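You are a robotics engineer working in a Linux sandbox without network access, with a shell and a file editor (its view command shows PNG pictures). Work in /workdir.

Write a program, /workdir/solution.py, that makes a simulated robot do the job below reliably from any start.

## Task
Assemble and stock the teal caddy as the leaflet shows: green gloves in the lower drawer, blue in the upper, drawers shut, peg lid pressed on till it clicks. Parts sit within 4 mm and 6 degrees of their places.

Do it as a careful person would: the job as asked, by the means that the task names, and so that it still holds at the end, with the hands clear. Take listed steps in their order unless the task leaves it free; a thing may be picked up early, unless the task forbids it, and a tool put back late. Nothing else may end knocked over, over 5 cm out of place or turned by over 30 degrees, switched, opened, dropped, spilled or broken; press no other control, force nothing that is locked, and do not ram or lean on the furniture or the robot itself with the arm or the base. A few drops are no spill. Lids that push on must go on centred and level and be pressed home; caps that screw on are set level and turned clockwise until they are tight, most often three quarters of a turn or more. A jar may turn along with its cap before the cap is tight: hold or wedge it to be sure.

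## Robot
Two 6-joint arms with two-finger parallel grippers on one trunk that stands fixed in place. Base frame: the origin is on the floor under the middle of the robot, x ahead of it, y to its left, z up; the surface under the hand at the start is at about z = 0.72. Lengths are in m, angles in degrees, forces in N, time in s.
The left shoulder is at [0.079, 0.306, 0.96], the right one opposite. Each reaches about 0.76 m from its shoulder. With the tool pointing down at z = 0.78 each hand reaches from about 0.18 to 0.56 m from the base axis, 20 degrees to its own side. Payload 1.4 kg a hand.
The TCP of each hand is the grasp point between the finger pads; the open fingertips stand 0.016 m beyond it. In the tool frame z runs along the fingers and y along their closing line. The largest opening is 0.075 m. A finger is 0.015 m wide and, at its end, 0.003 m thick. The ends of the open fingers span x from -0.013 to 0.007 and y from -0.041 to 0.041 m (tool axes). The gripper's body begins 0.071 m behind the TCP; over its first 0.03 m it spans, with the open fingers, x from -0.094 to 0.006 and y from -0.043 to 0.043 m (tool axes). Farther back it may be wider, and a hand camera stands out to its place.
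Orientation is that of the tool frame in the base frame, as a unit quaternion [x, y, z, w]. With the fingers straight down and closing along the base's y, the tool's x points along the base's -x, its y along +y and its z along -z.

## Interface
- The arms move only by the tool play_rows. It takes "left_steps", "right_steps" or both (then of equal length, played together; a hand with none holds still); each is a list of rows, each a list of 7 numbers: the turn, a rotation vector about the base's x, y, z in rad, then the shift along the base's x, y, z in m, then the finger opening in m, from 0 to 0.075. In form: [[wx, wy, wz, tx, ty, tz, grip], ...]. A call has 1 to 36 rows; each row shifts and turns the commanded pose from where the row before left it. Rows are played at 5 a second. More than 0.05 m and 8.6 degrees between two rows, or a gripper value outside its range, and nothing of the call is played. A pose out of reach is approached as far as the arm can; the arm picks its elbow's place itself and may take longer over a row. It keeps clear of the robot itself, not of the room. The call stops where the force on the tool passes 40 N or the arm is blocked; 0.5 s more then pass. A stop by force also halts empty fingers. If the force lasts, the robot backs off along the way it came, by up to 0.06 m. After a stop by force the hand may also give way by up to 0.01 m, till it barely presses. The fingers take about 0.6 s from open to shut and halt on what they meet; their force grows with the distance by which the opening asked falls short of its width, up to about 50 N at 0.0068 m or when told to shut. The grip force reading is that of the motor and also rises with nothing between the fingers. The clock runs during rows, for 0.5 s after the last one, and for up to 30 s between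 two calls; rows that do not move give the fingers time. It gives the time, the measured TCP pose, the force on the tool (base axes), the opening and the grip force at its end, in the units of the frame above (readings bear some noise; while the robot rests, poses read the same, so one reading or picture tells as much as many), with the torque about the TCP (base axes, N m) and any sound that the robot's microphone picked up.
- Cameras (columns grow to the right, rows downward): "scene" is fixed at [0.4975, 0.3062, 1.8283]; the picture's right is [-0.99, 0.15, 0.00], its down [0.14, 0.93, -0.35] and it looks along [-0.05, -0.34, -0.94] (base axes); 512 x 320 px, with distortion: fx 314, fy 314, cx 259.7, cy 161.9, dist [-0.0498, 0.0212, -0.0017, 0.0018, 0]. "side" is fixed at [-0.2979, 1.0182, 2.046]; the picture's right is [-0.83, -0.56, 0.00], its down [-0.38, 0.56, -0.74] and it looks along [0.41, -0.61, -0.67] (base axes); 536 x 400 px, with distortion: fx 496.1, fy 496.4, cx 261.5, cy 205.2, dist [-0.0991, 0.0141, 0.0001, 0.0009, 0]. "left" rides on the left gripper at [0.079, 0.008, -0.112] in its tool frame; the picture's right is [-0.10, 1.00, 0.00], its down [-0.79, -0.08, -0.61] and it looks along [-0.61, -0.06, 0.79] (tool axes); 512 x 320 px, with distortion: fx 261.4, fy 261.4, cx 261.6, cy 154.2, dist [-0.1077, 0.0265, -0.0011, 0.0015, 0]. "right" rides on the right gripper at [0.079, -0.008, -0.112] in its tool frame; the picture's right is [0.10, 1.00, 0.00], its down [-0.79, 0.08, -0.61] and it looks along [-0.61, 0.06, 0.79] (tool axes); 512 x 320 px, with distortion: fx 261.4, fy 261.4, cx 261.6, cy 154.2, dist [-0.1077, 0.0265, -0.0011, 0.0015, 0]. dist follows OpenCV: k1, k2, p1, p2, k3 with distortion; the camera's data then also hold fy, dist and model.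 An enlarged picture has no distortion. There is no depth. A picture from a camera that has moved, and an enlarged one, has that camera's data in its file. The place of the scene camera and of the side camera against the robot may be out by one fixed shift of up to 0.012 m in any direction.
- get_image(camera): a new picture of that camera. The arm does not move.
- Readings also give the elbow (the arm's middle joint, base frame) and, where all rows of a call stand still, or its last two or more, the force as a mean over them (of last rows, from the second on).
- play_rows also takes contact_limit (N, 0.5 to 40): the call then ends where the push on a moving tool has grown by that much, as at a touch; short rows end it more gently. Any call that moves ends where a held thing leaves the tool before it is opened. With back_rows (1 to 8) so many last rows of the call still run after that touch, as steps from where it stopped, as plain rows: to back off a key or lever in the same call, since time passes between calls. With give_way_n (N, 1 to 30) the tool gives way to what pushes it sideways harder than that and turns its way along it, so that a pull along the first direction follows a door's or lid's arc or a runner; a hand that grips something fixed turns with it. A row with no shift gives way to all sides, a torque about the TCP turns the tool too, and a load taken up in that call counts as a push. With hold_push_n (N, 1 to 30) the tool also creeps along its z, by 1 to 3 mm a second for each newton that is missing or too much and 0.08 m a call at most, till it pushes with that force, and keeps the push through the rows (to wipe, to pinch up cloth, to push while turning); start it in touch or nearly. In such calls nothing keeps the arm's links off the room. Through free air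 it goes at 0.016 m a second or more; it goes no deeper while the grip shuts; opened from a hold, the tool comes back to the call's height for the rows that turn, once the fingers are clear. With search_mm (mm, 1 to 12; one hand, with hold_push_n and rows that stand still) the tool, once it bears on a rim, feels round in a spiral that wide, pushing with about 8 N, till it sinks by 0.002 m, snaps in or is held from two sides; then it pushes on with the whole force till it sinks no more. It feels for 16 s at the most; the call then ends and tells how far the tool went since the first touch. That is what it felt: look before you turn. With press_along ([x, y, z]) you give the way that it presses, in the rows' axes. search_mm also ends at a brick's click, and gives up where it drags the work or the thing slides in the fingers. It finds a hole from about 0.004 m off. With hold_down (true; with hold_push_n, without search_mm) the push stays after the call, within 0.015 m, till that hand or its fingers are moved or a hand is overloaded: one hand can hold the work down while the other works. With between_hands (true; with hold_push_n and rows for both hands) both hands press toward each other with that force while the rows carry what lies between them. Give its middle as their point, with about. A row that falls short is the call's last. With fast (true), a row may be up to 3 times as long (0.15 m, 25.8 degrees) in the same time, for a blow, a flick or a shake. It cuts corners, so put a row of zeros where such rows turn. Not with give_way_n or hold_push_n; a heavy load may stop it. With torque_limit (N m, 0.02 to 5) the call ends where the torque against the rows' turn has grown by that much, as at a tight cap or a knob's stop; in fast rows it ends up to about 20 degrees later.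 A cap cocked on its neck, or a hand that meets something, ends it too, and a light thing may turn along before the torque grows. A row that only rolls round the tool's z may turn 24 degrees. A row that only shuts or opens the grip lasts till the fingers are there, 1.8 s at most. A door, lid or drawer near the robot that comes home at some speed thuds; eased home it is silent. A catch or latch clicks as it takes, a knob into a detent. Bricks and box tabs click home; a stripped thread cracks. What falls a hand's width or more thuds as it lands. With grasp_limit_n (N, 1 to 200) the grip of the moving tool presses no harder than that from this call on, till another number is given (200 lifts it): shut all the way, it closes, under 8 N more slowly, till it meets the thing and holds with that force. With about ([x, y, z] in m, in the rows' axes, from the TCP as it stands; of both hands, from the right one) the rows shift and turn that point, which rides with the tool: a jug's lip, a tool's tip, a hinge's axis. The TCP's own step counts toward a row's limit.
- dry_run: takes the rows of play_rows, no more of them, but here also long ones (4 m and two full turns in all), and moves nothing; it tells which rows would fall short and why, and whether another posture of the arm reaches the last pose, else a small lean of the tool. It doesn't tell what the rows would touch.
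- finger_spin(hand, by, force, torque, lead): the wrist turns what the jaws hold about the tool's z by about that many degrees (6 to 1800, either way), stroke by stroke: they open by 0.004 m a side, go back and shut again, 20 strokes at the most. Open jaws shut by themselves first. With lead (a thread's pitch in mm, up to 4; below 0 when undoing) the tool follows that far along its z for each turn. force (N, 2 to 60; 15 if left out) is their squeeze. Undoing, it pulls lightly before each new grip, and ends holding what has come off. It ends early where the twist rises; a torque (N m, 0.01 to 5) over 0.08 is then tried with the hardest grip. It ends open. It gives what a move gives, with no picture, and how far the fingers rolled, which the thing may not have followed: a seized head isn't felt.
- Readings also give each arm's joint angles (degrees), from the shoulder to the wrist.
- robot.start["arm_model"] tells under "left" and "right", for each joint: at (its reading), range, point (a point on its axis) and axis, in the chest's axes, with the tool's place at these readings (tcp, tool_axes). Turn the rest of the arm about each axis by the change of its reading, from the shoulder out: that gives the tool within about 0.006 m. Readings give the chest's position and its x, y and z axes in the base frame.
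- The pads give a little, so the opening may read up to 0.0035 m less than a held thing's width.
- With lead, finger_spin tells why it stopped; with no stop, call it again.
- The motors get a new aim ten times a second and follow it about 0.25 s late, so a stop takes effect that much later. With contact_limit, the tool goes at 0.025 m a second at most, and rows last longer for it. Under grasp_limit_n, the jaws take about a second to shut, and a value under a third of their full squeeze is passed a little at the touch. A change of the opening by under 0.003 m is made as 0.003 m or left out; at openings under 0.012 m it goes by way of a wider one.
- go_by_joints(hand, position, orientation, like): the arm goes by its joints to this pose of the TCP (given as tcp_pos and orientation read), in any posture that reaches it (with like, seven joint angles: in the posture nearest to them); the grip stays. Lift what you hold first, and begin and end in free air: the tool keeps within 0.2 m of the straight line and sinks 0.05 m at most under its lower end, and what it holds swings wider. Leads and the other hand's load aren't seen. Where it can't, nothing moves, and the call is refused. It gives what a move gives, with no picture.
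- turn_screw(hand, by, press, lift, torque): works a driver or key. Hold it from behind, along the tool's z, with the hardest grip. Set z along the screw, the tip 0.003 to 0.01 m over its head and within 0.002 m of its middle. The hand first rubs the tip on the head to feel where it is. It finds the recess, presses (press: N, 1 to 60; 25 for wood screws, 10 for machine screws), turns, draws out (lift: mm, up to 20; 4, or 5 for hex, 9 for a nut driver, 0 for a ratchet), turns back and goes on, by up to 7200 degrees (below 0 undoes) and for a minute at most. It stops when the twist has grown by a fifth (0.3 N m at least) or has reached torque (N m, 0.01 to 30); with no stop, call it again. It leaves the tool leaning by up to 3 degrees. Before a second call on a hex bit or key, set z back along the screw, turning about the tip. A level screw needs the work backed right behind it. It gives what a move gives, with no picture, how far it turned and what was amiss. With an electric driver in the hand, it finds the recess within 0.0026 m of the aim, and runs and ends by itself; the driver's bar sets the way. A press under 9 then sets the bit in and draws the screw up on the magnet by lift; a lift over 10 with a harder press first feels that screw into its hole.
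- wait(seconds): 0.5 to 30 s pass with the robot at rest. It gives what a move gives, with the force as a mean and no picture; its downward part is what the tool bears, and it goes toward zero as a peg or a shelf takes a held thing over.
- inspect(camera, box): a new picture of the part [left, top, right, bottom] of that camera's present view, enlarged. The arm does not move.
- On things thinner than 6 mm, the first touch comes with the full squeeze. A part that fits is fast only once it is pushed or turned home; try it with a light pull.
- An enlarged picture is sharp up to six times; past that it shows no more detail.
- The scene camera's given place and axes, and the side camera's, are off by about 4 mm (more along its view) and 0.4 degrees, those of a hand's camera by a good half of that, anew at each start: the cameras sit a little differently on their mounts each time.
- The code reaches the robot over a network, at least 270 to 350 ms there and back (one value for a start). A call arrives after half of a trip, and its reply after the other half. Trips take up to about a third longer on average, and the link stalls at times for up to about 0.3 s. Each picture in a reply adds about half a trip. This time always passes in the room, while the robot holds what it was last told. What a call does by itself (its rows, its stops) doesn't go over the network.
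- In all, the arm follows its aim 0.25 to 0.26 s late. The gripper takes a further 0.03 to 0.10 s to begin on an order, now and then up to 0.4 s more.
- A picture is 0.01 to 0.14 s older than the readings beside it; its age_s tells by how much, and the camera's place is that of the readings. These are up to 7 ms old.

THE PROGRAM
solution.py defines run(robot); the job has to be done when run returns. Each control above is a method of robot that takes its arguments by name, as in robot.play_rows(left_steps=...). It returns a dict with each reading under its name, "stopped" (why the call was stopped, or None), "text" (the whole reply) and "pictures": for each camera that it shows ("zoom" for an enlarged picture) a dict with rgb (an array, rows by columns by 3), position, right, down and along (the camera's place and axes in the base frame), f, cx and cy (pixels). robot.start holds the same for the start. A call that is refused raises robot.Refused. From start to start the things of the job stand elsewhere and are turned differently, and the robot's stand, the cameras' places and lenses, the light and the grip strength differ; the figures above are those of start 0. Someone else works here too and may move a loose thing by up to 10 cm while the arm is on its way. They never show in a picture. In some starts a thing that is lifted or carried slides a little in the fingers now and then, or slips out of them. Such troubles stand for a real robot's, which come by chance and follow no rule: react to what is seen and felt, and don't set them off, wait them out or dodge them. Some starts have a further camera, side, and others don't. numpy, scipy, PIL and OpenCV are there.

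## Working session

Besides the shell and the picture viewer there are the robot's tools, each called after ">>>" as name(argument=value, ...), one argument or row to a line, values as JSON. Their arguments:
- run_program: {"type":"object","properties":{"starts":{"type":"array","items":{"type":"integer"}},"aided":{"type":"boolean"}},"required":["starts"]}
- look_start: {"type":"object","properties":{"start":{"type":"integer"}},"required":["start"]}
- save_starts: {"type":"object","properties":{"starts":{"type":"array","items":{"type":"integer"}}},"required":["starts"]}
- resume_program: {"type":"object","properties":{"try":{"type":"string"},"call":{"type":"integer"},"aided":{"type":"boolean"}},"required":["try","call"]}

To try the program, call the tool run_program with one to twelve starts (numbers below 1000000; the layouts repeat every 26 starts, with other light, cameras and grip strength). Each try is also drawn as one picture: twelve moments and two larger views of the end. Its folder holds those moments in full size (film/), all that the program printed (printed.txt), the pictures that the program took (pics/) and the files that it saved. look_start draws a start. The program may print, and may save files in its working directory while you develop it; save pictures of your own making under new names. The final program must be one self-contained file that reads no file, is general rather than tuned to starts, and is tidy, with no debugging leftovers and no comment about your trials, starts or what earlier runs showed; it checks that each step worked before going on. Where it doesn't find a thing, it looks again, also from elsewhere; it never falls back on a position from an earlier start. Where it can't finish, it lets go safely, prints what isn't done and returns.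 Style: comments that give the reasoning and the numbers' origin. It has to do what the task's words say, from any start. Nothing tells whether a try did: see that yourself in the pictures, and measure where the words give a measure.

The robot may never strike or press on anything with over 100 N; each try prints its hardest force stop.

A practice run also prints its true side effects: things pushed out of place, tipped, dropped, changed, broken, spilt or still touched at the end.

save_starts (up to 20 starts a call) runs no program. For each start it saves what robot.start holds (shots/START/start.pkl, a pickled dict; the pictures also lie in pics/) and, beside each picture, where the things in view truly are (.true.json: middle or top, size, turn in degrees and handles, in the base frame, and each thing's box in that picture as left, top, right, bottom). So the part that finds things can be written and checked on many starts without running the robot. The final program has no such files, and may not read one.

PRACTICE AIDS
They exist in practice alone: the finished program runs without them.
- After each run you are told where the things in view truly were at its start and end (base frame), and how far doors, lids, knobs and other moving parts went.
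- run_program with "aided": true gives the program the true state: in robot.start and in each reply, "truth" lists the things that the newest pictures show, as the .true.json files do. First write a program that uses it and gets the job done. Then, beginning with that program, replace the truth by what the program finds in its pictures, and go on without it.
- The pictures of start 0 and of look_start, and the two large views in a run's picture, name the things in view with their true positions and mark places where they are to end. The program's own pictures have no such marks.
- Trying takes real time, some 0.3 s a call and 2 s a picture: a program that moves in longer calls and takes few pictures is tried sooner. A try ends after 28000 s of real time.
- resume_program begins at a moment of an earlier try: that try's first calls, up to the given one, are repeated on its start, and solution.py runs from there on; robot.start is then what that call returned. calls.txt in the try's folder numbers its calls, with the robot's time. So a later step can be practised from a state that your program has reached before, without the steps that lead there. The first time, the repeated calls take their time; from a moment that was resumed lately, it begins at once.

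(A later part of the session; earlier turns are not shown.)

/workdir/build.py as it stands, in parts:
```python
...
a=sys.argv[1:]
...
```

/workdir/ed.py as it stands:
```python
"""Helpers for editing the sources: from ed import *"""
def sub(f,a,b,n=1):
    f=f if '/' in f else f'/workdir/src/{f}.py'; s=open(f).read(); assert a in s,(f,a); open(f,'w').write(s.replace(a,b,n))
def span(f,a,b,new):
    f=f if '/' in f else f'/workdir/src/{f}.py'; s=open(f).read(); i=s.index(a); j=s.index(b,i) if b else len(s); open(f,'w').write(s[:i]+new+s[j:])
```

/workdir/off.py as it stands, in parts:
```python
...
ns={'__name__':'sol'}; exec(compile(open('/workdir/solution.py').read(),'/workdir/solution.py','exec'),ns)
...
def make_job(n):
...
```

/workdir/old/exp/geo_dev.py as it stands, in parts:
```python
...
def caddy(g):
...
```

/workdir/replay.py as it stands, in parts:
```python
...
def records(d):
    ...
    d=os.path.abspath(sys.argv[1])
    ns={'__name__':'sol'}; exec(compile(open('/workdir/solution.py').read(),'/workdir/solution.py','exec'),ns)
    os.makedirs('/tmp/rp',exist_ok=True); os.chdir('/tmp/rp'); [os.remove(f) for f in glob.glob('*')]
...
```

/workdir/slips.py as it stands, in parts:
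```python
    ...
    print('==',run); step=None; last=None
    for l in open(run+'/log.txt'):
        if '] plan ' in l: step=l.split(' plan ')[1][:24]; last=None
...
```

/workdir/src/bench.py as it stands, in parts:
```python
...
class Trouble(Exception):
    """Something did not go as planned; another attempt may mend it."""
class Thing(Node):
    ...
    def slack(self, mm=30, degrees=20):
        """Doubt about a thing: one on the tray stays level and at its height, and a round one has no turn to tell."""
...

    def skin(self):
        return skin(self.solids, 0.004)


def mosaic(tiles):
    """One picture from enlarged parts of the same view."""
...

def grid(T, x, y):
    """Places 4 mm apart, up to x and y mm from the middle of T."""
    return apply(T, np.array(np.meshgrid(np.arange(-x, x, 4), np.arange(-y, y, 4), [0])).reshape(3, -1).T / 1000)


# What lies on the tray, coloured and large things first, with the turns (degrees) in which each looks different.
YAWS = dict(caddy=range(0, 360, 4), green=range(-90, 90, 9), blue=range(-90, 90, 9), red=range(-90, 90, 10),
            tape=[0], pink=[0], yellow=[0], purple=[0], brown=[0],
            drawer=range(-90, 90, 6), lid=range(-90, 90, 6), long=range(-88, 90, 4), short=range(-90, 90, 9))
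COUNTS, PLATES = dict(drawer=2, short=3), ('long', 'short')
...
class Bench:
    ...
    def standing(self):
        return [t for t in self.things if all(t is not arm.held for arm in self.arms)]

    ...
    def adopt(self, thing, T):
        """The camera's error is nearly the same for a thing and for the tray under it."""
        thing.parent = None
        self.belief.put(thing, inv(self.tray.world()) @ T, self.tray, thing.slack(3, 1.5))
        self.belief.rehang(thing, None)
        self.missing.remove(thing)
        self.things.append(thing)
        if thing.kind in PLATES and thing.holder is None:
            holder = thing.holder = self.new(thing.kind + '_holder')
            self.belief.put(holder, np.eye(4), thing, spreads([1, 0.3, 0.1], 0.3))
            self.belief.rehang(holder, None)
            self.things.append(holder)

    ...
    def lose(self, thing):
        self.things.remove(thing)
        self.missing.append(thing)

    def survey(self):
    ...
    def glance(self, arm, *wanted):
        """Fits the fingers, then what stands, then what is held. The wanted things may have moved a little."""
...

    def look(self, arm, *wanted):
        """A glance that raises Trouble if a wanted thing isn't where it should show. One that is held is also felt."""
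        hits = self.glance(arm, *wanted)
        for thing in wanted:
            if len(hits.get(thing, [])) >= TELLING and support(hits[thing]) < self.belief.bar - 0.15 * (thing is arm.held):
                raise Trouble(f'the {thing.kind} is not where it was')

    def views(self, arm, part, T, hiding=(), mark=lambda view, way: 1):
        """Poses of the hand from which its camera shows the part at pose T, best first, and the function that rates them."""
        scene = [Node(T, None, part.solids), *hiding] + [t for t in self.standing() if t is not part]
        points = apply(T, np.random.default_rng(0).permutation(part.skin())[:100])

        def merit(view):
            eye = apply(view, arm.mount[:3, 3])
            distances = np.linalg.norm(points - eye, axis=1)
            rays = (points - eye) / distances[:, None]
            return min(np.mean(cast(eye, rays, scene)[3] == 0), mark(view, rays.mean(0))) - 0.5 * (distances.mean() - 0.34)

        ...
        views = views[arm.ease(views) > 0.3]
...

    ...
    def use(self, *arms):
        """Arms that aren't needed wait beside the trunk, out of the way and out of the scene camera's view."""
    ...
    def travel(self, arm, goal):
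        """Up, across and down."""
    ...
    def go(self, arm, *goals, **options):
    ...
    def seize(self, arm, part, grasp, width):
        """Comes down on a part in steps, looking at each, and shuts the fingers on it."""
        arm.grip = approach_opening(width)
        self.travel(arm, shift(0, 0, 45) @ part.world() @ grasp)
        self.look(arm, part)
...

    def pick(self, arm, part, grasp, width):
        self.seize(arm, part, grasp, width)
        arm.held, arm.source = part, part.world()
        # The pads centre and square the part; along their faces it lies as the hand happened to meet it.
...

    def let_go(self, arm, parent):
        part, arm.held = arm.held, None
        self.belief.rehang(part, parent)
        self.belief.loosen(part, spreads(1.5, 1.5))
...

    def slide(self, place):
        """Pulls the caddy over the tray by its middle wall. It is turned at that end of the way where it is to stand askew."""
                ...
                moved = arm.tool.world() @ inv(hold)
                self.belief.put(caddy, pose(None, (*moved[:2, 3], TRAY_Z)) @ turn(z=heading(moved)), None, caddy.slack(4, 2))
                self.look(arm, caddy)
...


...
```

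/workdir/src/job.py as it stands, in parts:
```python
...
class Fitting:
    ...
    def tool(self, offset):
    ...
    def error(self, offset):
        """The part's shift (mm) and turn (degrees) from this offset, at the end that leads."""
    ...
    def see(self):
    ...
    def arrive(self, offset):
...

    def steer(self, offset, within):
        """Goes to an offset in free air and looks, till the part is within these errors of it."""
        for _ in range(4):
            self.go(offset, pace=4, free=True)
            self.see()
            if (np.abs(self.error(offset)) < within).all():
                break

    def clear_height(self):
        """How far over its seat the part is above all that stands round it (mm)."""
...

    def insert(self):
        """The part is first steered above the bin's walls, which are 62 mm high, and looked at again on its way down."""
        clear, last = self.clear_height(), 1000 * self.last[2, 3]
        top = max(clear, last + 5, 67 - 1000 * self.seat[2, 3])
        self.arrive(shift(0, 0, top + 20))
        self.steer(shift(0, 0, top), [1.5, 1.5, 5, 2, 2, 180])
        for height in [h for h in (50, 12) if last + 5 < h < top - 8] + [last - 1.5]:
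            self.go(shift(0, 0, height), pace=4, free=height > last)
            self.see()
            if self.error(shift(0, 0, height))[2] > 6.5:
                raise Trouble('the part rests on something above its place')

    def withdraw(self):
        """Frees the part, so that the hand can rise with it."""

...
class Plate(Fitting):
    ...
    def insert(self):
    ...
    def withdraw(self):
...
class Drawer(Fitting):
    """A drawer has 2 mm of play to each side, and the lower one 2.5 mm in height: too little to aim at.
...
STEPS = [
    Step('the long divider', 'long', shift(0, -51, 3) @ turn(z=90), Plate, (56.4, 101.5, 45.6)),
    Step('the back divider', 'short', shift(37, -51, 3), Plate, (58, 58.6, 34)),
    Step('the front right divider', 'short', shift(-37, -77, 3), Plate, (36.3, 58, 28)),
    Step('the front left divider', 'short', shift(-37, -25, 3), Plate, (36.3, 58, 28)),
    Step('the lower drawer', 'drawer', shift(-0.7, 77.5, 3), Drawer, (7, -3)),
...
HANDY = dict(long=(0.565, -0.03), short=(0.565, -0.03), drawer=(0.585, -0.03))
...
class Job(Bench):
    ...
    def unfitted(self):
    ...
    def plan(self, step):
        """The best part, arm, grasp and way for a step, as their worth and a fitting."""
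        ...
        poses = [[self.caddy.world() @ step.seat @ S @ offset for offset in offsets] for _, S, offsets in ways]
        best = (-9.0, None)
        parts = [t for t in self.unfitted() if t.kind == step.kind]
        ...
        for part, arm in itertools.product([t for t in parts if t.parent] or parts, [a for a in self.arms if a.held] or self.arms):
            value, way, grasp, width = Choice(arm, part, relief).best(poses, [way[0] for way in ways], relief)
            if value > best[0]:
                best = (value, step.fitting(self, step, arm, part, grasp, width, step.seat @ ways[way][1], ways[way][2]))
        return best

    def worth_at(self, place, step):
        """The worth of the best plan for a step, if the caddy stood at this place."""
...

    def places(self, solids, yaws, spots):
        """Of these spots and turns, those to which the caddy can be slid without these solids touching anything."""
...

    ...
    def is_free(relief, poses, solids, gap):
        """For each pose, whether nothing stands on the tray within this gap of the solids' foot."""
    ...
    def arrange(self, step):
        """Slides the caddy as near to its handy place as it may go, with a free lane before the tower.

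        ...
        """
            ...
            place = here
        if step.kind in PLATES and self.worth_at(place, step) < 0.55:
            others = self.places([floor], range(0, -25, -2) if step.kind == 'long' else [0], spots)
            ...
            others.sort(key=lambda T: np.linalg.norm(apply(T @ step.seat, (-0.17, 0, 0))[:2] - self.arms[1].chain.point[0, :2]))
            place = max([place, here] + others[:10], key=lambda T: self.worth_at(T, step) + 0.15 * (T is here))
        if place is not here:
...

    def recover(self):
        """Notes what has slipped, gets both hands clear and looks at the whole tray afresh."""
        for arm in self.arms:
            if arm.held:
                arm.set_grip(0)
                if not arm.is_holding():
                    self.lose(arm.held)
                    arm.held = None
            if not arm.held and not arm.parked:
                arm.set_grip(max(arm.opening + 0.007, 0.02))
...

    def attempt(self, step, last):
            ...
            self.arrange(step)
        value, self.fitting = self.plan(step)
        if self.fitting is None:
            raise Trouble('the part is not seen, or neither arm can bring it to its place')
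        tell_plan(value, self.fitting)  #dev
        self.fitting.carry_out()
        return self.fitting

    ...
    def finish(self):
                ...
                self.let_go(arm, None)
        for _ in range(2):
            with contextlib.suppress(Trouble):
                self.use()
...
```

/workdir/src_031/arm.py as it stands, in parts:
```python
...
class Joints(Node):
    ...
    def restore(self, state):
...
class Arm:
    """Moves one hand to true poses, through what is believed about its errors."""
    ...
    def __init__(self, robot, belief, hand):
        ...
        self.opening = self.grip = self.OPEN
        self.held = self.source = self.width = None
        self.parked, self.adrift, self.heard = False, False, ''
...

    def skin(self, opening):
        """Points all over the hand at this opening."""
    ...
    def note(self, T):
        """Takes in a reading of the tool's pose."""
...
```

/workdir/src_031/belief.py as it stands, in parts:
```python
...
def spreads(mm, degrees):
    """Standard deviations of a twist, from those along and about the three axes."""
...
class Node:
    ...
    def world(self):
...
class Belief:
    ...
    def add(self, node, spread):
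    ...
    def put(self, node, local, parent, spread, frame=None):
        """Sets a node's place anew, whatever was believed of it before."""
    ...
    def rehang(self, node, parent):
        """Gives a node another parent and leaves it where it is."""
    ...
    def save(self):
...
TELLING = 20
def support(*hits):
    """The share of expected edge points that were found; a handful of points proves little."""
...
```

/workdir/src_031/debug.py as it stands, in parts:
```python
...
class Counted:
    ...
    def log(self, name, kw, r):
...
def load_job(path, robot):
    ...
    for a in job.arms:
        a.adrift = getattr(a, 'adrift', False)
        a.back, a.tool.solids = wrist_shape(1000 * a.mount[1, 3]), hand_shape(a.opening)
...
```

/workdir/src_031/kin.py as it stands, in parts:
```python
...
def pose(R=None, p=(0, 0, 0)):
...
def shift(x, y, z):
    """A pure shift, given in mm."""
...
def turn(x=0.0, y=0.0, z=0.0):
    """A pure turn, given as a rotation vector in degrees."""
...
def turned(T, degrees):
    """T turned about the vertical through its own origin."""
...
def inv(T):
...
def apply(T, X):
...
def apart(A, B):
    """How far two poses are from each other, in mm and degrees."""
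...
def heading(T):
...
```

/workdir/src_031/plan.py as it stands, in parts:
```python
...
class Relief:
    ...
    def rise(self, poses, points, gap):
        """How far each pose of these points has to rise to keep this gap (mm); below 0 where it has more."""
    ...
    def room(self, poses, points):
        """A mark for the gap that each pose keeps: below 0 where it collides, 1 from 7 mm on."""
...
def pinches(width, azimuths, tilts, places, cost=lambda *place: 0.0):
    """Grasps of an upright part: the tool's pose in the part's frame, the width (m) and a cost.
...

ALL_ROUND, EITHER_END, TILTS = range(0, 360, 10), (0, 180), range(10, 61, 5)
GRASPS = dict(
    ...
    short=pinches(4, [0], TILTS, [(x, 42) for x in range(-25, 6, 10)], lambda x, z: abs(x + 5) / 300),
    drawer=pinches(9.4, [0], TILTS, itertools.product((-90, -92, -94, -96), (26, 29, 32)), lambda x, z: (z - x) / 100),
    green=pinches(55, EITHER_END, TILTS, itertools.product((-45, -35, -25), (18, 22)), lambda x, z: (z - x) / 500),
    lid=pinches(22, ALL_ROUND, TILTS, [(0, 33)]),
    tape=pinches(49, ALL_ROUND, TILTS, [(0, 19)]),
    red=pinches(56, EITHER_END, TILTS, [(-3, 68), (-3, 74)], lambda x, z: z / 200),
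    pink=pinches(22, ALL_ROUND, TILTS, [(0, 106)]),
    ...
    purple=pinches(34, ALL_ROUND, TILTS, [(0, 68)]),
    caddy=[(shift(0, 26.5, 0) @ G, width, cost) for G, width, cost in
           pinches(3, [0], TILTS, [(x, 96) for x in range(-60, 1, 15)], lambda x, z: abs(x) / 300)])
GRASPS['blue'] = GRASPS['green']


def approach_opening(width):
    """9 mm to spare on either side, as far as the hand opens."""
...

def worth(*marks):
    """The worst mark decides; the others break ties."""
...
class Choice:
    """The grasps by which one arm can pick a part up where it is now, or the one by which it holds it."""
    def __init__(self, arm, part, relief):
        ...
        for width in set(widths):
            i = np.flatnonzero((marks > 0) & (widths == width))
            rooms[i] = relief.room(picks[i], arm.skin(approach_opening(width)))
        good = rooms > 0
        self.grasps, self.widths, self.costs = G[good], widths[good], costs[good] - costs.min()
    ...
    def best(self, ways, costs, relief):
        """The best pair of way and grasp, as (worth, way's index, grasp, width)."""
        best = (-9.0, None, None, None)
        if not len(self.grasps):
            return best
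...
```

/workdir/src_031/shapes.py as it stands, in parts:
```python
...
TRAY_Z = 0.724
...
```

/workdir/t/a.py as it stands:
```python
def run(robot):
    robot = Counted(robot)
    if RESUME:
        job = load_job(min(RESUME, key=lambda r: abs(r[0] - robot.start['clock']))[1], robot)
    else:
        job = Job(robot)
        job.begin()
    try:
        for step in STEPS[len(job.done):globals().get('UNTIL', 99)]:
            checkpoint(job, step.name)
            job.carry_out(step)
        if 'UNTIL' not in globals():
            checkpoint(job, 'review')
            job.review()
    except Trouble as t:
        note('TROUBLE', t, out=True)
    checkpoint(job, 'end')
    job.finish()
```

```bash
cd /workdir && cat > moves.py <<'E'
"""moves.py runs...: when the truth of a thing that isn't being worked on changes (aided runs)"""
import sys,re,pickle,numpy as np
sys.path.insert(0,'/workdir')
from replay import records
for run in sys.argv[1:]:
    print('==',run); plans=[(int(l.split()[0][1:-1]),l.split(' plan ')[1][:28]) for l in open(run+'/log.txt') if '] plan ' in l]
    known=None
    for n,name,kw,r in records('/workdir/'+run):
        T=r.get('truth') or []
        if known is None: known=[dict(t,seen=0) for t in T]; continue
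        for t in T:
            c=[k for k in known if k['name']==t['name']]
            if not c: known.append(dict(t,seen=n)); continue
            k=min(c,key=lambda k:np.linalg.norm(np.subtract(k['centre'],t['centre']))); d=np.subtract(t['centre'],k['centre'])*1000
            if np.linalg.norm(d)>2.5 and abs(d[2])<2 and k['centre'][2]<0.79 and not k.get('up'):
                print('  ',k['seen'],n,t['name'],d.round(),'yaw',k.get('yaw'),t.get('yaw'),[p[1] for p in plans if p[0]<=n][-1:])
            up=k.get('up') or abs(d[2])>=2
            if abs(d[2])<2 or len(c)==1: k.update(t,seen=n,up=up)
E
python3 moves.py runs/031_* runs/030_* runs/029_* 2>&1 | grep -v -E 'caddy|long divider' | cut -c1-170
```

```text
== runs/031_start156
== runs/031_start157
   220 221 blue glove bundle [45.  6.  0.] yaw -90.0 -90.0 ['the green gloves left -0.80 ']
== runs/031_start158
== runs/031_start161
== runs/031_start162
== runs/031_start163
   427 428 brown antiseptic bottle [-3.  0.  0.] yaw -90.0 -90.0 ['the brown bottle right 1.19 ']
== runs/031_start168
== runs/031_start169
   200 201 white drawer [-26.  15.   0.] yaw -90.0 -88.0 ['the lower drawer right 1.26 ']
== runs/030_start132
== runs/030_start136
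== runs/030_start137
   220 221 green glove bundle [ 61. -31.   0.] yaw -90.0 -94.0 ['the green gloves left -0.81 ']
== runs/030_start142
== runs/029_start104
== runs/029_start106
== runs/029_start110
== runs/029_start116
```

```bash
cd /workdir && cat > /tmp/e3.py <<'E'
import sys; sys.path.insert(0,'/workdir')
from ed import *
# ---- held as a property
sub('arm',"self.held = self.source = self.width = None","self.source = self.width = None")
sub('arm',"    def skin(self, opening):",'''    @property
    def held(self):
        return next((node for node in self.belief.nodes if node.parent is self.tool and node is not self.camera), None)

    def skin(self, opening):''')
sub('debug',"        a.adrift = getattr","        a.__dict__.pop('held', None)\n        a.adrift = getattr")
sub('bench',"arm.held, arm.source = part, part.world()","arm.source = part.world()")
sub('bench',"        part, arm.held = arm.held, None\n","        part = arm.held\n")
sub('bench',"        thing.parent = None\n        self.belief.put(thing, inv(self.tray.world()) @ T","        self.belief.put(thing, inv(self.tray.world()) @ T")
sub('bench',"        self.things.remove(thing)\n        self.missing.append(thing)\n","        self.belief.rehang(thing, None)\n        self.things.remove(thing)\n        self.missing.append(thing)\n")
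sub('job',"                    self.lose(arm.held)\n                    arm.held = None\n","                    self.lose(arm.held)\n")
# ---- grasps
span('plan',"    drawer=pinches(9.4","    lid=pinches","""    drawer=pinches(9.4, [0], TILTS, itertools.product((-90, -92, -94, -96), (26, 29, 32)), lambda x, z: (z - x) / 100)
    + wall_pinches(2.5, (-46, 46), (-50, -20, 10, 40), 36, 1.5),
    green=pinches(55, EITHER_END, TILTS, itertools.product(range(-45, 46, 10), (18, 22)), lambda x, z: (z + abs(x + 45)) / 500),
""")
sub('plan',"    red=pinches(56, EITHER_END, TILTS, [(-3, 68), (-3, 74)], lambda x, z: z / 200),",
"""    red=pinches(56, EITHER_END, TILTS, itertools.product((-11, -3, 8), (68, 74)), lambda x, z: z / 200 + abs(x + 3) / 50)
    + pinches(36, (90, 270), TILTS, [(-15, 72), (0, 72), (15, 72)], lambda x, z: 0.6),""")
span('plan',"    caddy=[(shift(0, 26.5","GRASPS['blue']","    caddy=wall_pinches(3, [26.5], range(-60, 1, 15), 96))\n")
sub('plan',"ALL_ROUND, EITHER_END, TILTS =",'''def wall_pinches(width, walls, places, height, cost=0.0):
    """Grasps of the walls that run along x at these y."""
    return [(shift(0, y, 0) @ G, *rest) for y in walls
            for G, *rest in pinches(width, [0], TILTS, [(x, height) for x in places], lambda x, z: cost + abs(x) / 300)]


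ALL_ROUND, EITHER_END, TILTS =''')
span('plan',"def approach_opening","def worth(",'''def openings(width):
    """The fingers come down with 9 mm to spare on either side, or with 4 mm where a neighbour stands close."""
    return min(width + 0.018, Arm.OPEN), width + 0.008


''')
sub('plan',"""            i = np.flatnonzero((marks > 0) & (widths == width))
            rooms[i] = relief.room(picks[i], arm.skin(approach_opening(width)))
""","""            for opening, most in zip(openings(width), (1, 0.3)):
                i = np.flatnonzero((marks > 0) & (widths == width) & (rooms < 0.3))
                rooms[i] = np.maximum(rooms[i], np.minimum(relief.room(picks[i], arm.skin(opening)), most))
""")
sub('bench',"        arm.grip = approach_opening(width)\n","""        relief = self.relief()
        arm.grip = max(openings(width), key=lambda opening: min(relief.room(part.world() @ grasp[None], arm.skin(opening))[0], 0.3))
""")
# ---- bystanders
span('bench',"    def look(self","    def views(self",'''    def look(self, arm, *wanted):
        """A glance that raises Trouble if a wanted thing isn't where it should show, or another is clearly gone."""
        for thing, hits in self.glance(arm, *wanted).items():
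            # What is held is also felt, and a bystander is fitted less closely, so these get by with less.
            allowance = 0.15 if thing is arm.held else 0 if thing in wanted else 0.2 if thing in self.loose() else 1
            if len(hits) >= TELLING * (1 if thing in wanted else 2) and support(hits) < self.belief.bar - allowance:
                raise Trouble(f'the {thing.kind} is not where it was')

''')
sub('bench',"    def slide(self, place):",'''    def set_down(self, arm, place):
        part = arm.held
        self.use(arm)
        self.travel(arm, shift(0, 0, 25) @ place @ inv(part.local))
        self.glance(arm, part)
        self.go(arm, place @ inv(part.local), pace=3, learn=0)
        self.let_go(arm, None)
        self.belief.put(part, on_tray(part.world()), None, part.slack(4, 3))
        self.go(arm, shift(0, 0, 35) @ arm.tool.world(), pace=6)

    def slide(self, place):''')
sub('bench',"self.belief.put(caddy, pose(None, (*moved[:2, 3], TRAY_Z)) @ turn(z=heading(moved)), None","self.belief.put(caddy, on_tray(moved), None")
span('bench',"def grid(T","# What lies on the tray",'''def grid(T, x, y, step=4):
    """Places up to x and y mm from the middle of T."""
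    return apply(T, np.array(np.meshgrid(np.arange(-x, x, step), np.arange(-y, y, step), [0])).reshape(3, -1).T / 1000)


def on_tray(T):
    return pose(None, (*T[:2, 3], TRAY_Z)) @ turn(z=heading(T))


''')
# ---- job
span('job',"    def steer(self","    def clear_height",'''    def steer(self, offset, within):
        """Goes to an offset in free air and looks, till the part is within these errors of it."""
        for _ in range(4):
            if (np.abs(self.error(offset)) < within).all():
                break
            self.go(offset, pace=4, free=True)
            self.see()

''')
span('job',"    def insert(self):\n        \"\"\"The part is first steered","    def withdraw(self):",'''    def insert(self):
        """The part is first steered above the bin's walls, which are 62 mm high, and looked at again on its way down.

        It is let go 2 mm over the floor: as a floor takes its weight, the soft wrist swings it forward by up to 5 mm.
        """
        last = max(1000 * self.last[2, 3], 2)
        top = max(self.clear_height(), last + 5, 67 - 1000 * self.seat[2, 3])
        self.arrive(shift(0, 0, top + 20))
        for height, within in [(top, 2)] + [(h, 3) for h in (50, 14) if last + 8 < h < top - 8] + [(last, 1.5)]:
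            self.steer(shift(0, 0, height), [within, within, 2 * within, 2, 2, 180])
            if self.error(shift(0, 0, height))[2] > 6:
                raise Trouble('the part rests on something above its place')

''')
sub('job',"""            value, way, grasp, width = Choice(arm, part, relief).best(poses, [way[0] for way in ways], relief)
            if value > best[0]:
""","""            value, way, grasp, width = Choice(arm, part, relief).best(poses, [way[0] for way in ways], relief)
            if value > best[0] and self.relief(self.caddy, part).rise(poses[way], part.skin(), 2).max() < 0:
""")
span('job',"    def worth_at(self","    def places(self",'''    def worth_at(self, thing, place, step):
        """The worth of the best plan for a step, if a thing stood at this place."""
        state = thing.state()
        thing.restore((place, None))
        value = self.plan(step)[0]
        thing.restore(state)
        return value

''')
sub('job',"self.worth_at(place, step)","self.worth_at(self.caddy, place, step)")
sub('job',"self.worth_at(T, step)","self.worth_at(self.caddy, T, step)")
sub('job',"    def recover(self):",'''    def shunt(self, thing, step):
        """Sets a thing down on a free spot nearby, such that the step can be done. Tells whether there is one."""
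        choices = [Choice(arm, thing, self.relief()) for arm in self.arms if thing is arm.held or not (arm.held or thing.is_held())]
        if not any(len(choice.grasps) for choice in choices):
            return False
        relief = self.relief(thing)
        relief.add(self.caddy.world(), Drawer.LANE)
        spots = sorted(grid(self.tray.world(), 165, 365, 22), key=lambda X: np.linalg.norm(X - thing.world()[:3, 3]))
        places = np.array([pose(None, X) for X in spots])
        places = places[self.is_free(relief, places, thing.solids, 14)]
        places = places[[k * (k + 1) // 2 for k in range(14) if k * (k + 1) // 2 < len(places)]]
        ways, costs = [[shift(0, 0, 50) @ T, T] for T in places], [-self.worth_at(thing, T, step) for T in places]
        value, way, grasp, width, arm = max(((*choice.best(ways, costs, relief), choice.arm) for choice in choices), key=lambda best: best[0])
        if value < NO_PLAN / 2:
            return False
        note('shunt', thing.kind, arm.hand, value, thing.world()[:2, 3] * 1000, 'to', places[way][:2, 3] * 1000, 'at', grasp[:3, 3] * 1000)  #dev
        self.use(arm)
        if not arm.held:
            self.pick(arm, thing, grasp, width)
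        self.set_down(arm, places[way])
        return True

    def make_room(self, step):
        """Someone may have moved things so that no grasp serves both to pick the part up and to fit it.

        Then the part is set elsewhere, or else what stands in its way. Dividers stand only in their holders.
        """
        movable = [t for t in self.unfitted() if t.kind in YAWS and t.kind not in (*PLATES, 'caddy')]
        for thing in sorted(movable, key=lambda t: t.kind != step.kind):
            if (thing.kind == step.kind or self.worth_at(thing, np.eye(4), step) > NO_PLAN) and self.shunt(thing, step):
                return

    def recover(self):''')
sub('job',"""        value, self.fitting = self.plan(step)
        if self.fitting is None:
""","""        value, self.fitting = self.plan(step)
        if self.fitting is None:
            self.make_room(step)
            value, self.fitting = self.plan(step)
        if self.fitting is None:
""")
sub('job',"best = (-9.0, None)","best = (NO_PLAN, None)")
sub('plan',"""best = (-9.0, None, None, None)
        if not len(self.grasps):""","""best = (NO_PLAN, None, None, None)
        if not len(self.grasps) or not len(ways):""")
sub('plan',"def worth(*marks):","NO_PLAN = -9.0\n\n\ndef worth(*marks):")
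sub('bench',"    def skin(self):\n        return skin(self.solids, 0.004)","    def skin(self):\n        return skin(self.solids, 0.004)\n\n    def is_held(self):\n        return not (self.parent is None or isinstance(self.parent, Thing))")
sub('bench',"if all(t is not arm.held for arm in self.arms)]","if not t.is_held()]")
span('job',"            if arm.held:\n                goal = arm.source","        for _ in range(2):\n            with","""            if arm.held:
                with contextlib.suppress(Trouble):
                    self.set_down(arm, arm.source)
            if arm.held:
                self.let_go(arm, None)
""")
E
python3 /tmp/e3.py && python3 build.py t/a.py && cat > /tmp/mc.py <<'E'
"""Monte-Carlo: can the step be planned after its part (or, with 'near', a neighbour) has been moved by up to 100 mm?"""
import sys; sys.path.insert(0,'/workdir')
from off import *
said=[]
ns['note']=lambda *a,out=False: said.append(a)
rng=np.random.default_rng(int(sys.argv[1])); N=int(sys.argv[2]); who=sys.argv[3]; out=[]
for n in map(int,sys.argv[4:]):
    job=make_job(n); job.origin=job.caddy.world()[:3,3]
    def slide(place): job.caddy.local=place
    def pick(arm,thing,*a): job.moving=thing
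    def set_down(arm,place): job.moving.local=place
    job.slide=slide; job.pick=pick; job.set_down=set_down; job.use=lambda *a:None
    for step in STEPS:
        if step.kind in HANDY: job.arrange(step)
        v,f=job.plan(step); part=f.part; vals=[]; t0=time.time(); words=[]
        loose=[t for t in job.loose() if t.kind not in PLATES and t is not job.caddy and t is not part]
        while len(vals)<N and (who!='part' or step.kind not in PLATES) and (who!='near' or loose):
            t=part if who=='part' else job.caddy if who=='caddy' else sorted(loose,key=lambda t:apart(t.world(),part.world())[0])[rng.integers(min(2,len(loose)))]
            saved=job.belief.save(); origin=job.origin; home=t.local
            rel=job.relief(t); pts=t.skin(); pts=pts[pts[:,2]<0.02]+(0,0,0.004)
            for _ in range(200):
                r=rng.uniform(25,100); a=rng.uniform(0,6.283); yaw=rng.uniform(-6,6)
                T=shift(r*math.cos(a),r*math.sin(a),0)@turned(home,yaw)
                if rel.rise([T],pts,2)[0]<0 and (np.abs(T[:2,3]-job.tray.local[:2,3])<(0.19,0.39)).all(): break
            else: break
            t.local=T; said.clear()
            if who=='caddy': job.origin=origin+T[:3,3]-home[:3,3]
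            if step.kind in HANDY: job.arrange(step)
            w,g=job.plan(step); direct=g is not None
            if not direct:
                job.make_room(step); w,g=job.plan(step)
                words.append((t.kind,*np.round(1000*(T-home)[:2,3]).astype(int).tolist(),[s[1] for s in said if s[0]=='shunt']))
            vals.append((w,direct,g is not None)); job.belief.restore(saved); job.origin=origin
        if vals:
            vals=np.array(vals); print(n,f'{step.name:24s} {v:.2f} direct {vals[:,1].mean():.2f} all {vals[:,2].mean():.2f}',np.sort(vals[:,0])[:5],f'{time.time()-t0:.0f}s',words,flush=True)
        job.belief.put(part,f.seat,job.caddy,spreads(1,1)); job.done[step]=types.SimpleNamespace(part=part)
E
(timeout 560 python3 /tmp/mc.py 1 10 part 7 > /tmp/mc1.txt 2>&1 &) ; timeout 560 python3 /tmp/mc.py 2 10 part 12 > /tmp/mc2.txt 2>&1; sleep 20; cat /tmp/mc1.txt /tmp/mc2.txt
```

```text
7 the lower drawer         1.23 direct 1.00 all 1.00 [1.23 1.23 1.23 1.23 1.23] 61s []
7 the green gloves         -0.68 direct 0.90 all 0.90 [-9.   -1.68 -1.5  -1.27 -1.08] 8s [('green', -23, 23, [])]
7 the upper drawer         1.26 direct 1.00 all 1.00 [1.15 1.16 1.19 1.26 1.26] 66s []
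7 the blue gloves          0.81 direct 1.00 all 1.00 [0.8  0.8  0.8  0.81 0.81] 4s []
7 the peg lid              0.64 direct 0.50 all 1.00 [0.26 0.65 0.65 0.65 0.65] 23s [('lid', -36, 31, ['lid']), ('lid', -31, 11, ['lid']), ('lid', -36, 19, ['lid']), ('lid', -23, 10, ['lid']), ('lid', -27, 29, ['lid'])]
12 the lower drawer         1.15 direct 1.00 all 1.00 [1.15 1.15 1.15 1.15 1.15] 58s []
12 the green gloves         -0.63 direct 1.00 all 1.00 [-1.29 -0.84 -0.76 -0.74 -0.64] 8s []
12 the upper drawer         1.16 direct 1.00 all 1.00 [0.83 1.13 1.13 1.13 1.13] 63s []
12 the blue gloves          0.97 direct 1.00 all 1.00 [0.92 0.96 0.96 0.97 0.97] 4s []
12 the peg lid              1.30 direct 1.00 all 1.00 [1.19 1.19 1.19 1.29 1.3 ] 4s []
12 the tape roll            1.21 direct 1.00 all 1.00 [0.91 1.21 1.21 1.21 1.21] 4s []
12 the purple gauze roll    1.36 direct 1.00 all 1.00 [1.23 1.26 1.34 1.35 1.36] 3s []
12 the yellow tub           1.36 direct 1.00 all 1.00 [1.24 1.25 1.25 1.25 1.25] 4s []
12 the brown bottle         1.20 direct 1.00 all 1.00 [0.82 1.2  1.2  1.2  1.2 ] 8s []
12 the red carton           1.14 direct 1.00 all 1.00 [0.11 0.54 0.78 0.8  0.8 ] 3s []
12 the pink bottle          1.29 direct 1.00 all 1.00 [1.29 1.29 1.29 1.29 1.29] 5s []
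```

```bash
cd /workdir && ls && wc -l src/*.py && cat /tmp/mc1.txt /tmp/mc2.txt | tail -60; ps aux | grep python | head
```

```text
build.py
dev.py
ed.py
lagstat.py
lg.sh
moves.py
off.py
old
ovs.py
pics
replay.py
runs
sf.py
shots
slips.py
solution.py
src
src_029
src_030
src_031
start0
sup.py
sv.py
t
tile.py
tr.py
v
   231 src/arm.py
   271 src/belief.py
   389 src/bench.py
   136 src/debug.py
   504 src/job.py
   161 src/kin.py
   144 src/plan.py
   165 src/shapes.py
   222 src/vision.py
  2223 total
7 the lower drawer         1.23 direct 1.00 all 1.00 [1.23 1.23 1.23 1.23 1.23] 61s []
7 the green gloves         -0.68 direct 0.90 all 0.90 [-9.   -1.68 -1.5  -1.27 -1.08] 8s [('green', -23, 23, [])]
7 the upper drawer         1.26 direct 1.00 all 1.00 [1.15 1.16 1.19 1.26 1.26] 66s []
7 the blue gloves          0.81 direct 1.00 all 1.00 [0.8  0.8  0.8  0.81 0.81] 4s []
7 the peg lid              0.64 direct 0.50 all 1.00 [0.26 0.65 0.65 0.65 0.65] 23s [('lid', -36, 31, ['lid']), ('lid', -31, 11, ['lid']), ('lid', -36, 19, ['lid']), ('lid', -23, 10, ['lid']), ('lid', -27, 29, ['lid'])]
7 the tape roll            1.18 direct 1.00 all 1.00 [1.15 1.15 1.18 1.18 1.18] 12s []
7 the purple gauze roll    1.34 direct 1.00 all 1.00 [1.23 1.29 1.32 1.34 1.34] 3s []
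7 the yellow tub           1.34 direct 1.00 all 1.00 [1.22 1.23 1.23 1.27 1.32] 4s []
7 the brown bottle         1.19 direct 1.00 all 1.00 [0.91 1.18 1.19 1.19 1.19] 5s []
7 the red carton           1.14 direct 0.90 all 1.00 [0.78 0.97 1.12 1.14 1.14] 4s [('red', 47, -19, ['red'])]
7 the pink bottle          1.27 direct 1.00 all 1.00 [1.27 1.27 1.27 1.27 1.27] 3s []
12 the lower drawer         1.15 direct 1.00 all 1.00 [1.15 1.15 1.15 1.15 1.15] 58s []
12 the green gloves         -0.63 direct 1.00 all 1.00 [-1.29 -0.84 -0.76 -0.74 -0.64] 8s []
12 the upper drawer         1.16 direct 1.00 all 1.00 [0.83 1.13 1.13 1.13 1.13] 63s []
12 the blue gloves          0.97 direct 1.00 all 1.00 [0.92 0.96 0.96 0.97 0.97] 4s []
12 the peg lid              1.30 direct 1.00 all 1.00 [1.19 1.19 1.19 1.29 1.3 ] 4s []
12 the tape roll            1.21 direct 1.00 all 1.00 [0.91 1.21 1.21 1.21 1.21] 4s []
12 the purple gauze roll    1.36 direct 1.00 all 1.00 [1.23 1.26 1.34 1.35 1.36] 3s []
12 the yellow tub           1.36 direct 1.00 all 1.00 [1.24 1.25 1.25 1.25 1.25] 4s []
12 the brown bottle         1.20 direct 1.00 all 1.00 [0.82 1.2  1.2  1.2  1.2 ] 8s []
12 the red carton           1.14 direct 1.00 all 1.00 [0.11 0.54 0.78 0.8  0.8 ] 3s []
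12 the pink bottle          1.29 direct 1.00 all 1.00 [1.29 1.29 1.29 1.29 1.29] 5s []
agent     9062  0.0  0.0   4320  2656 ?        S    20:38   0:00 grep python
```

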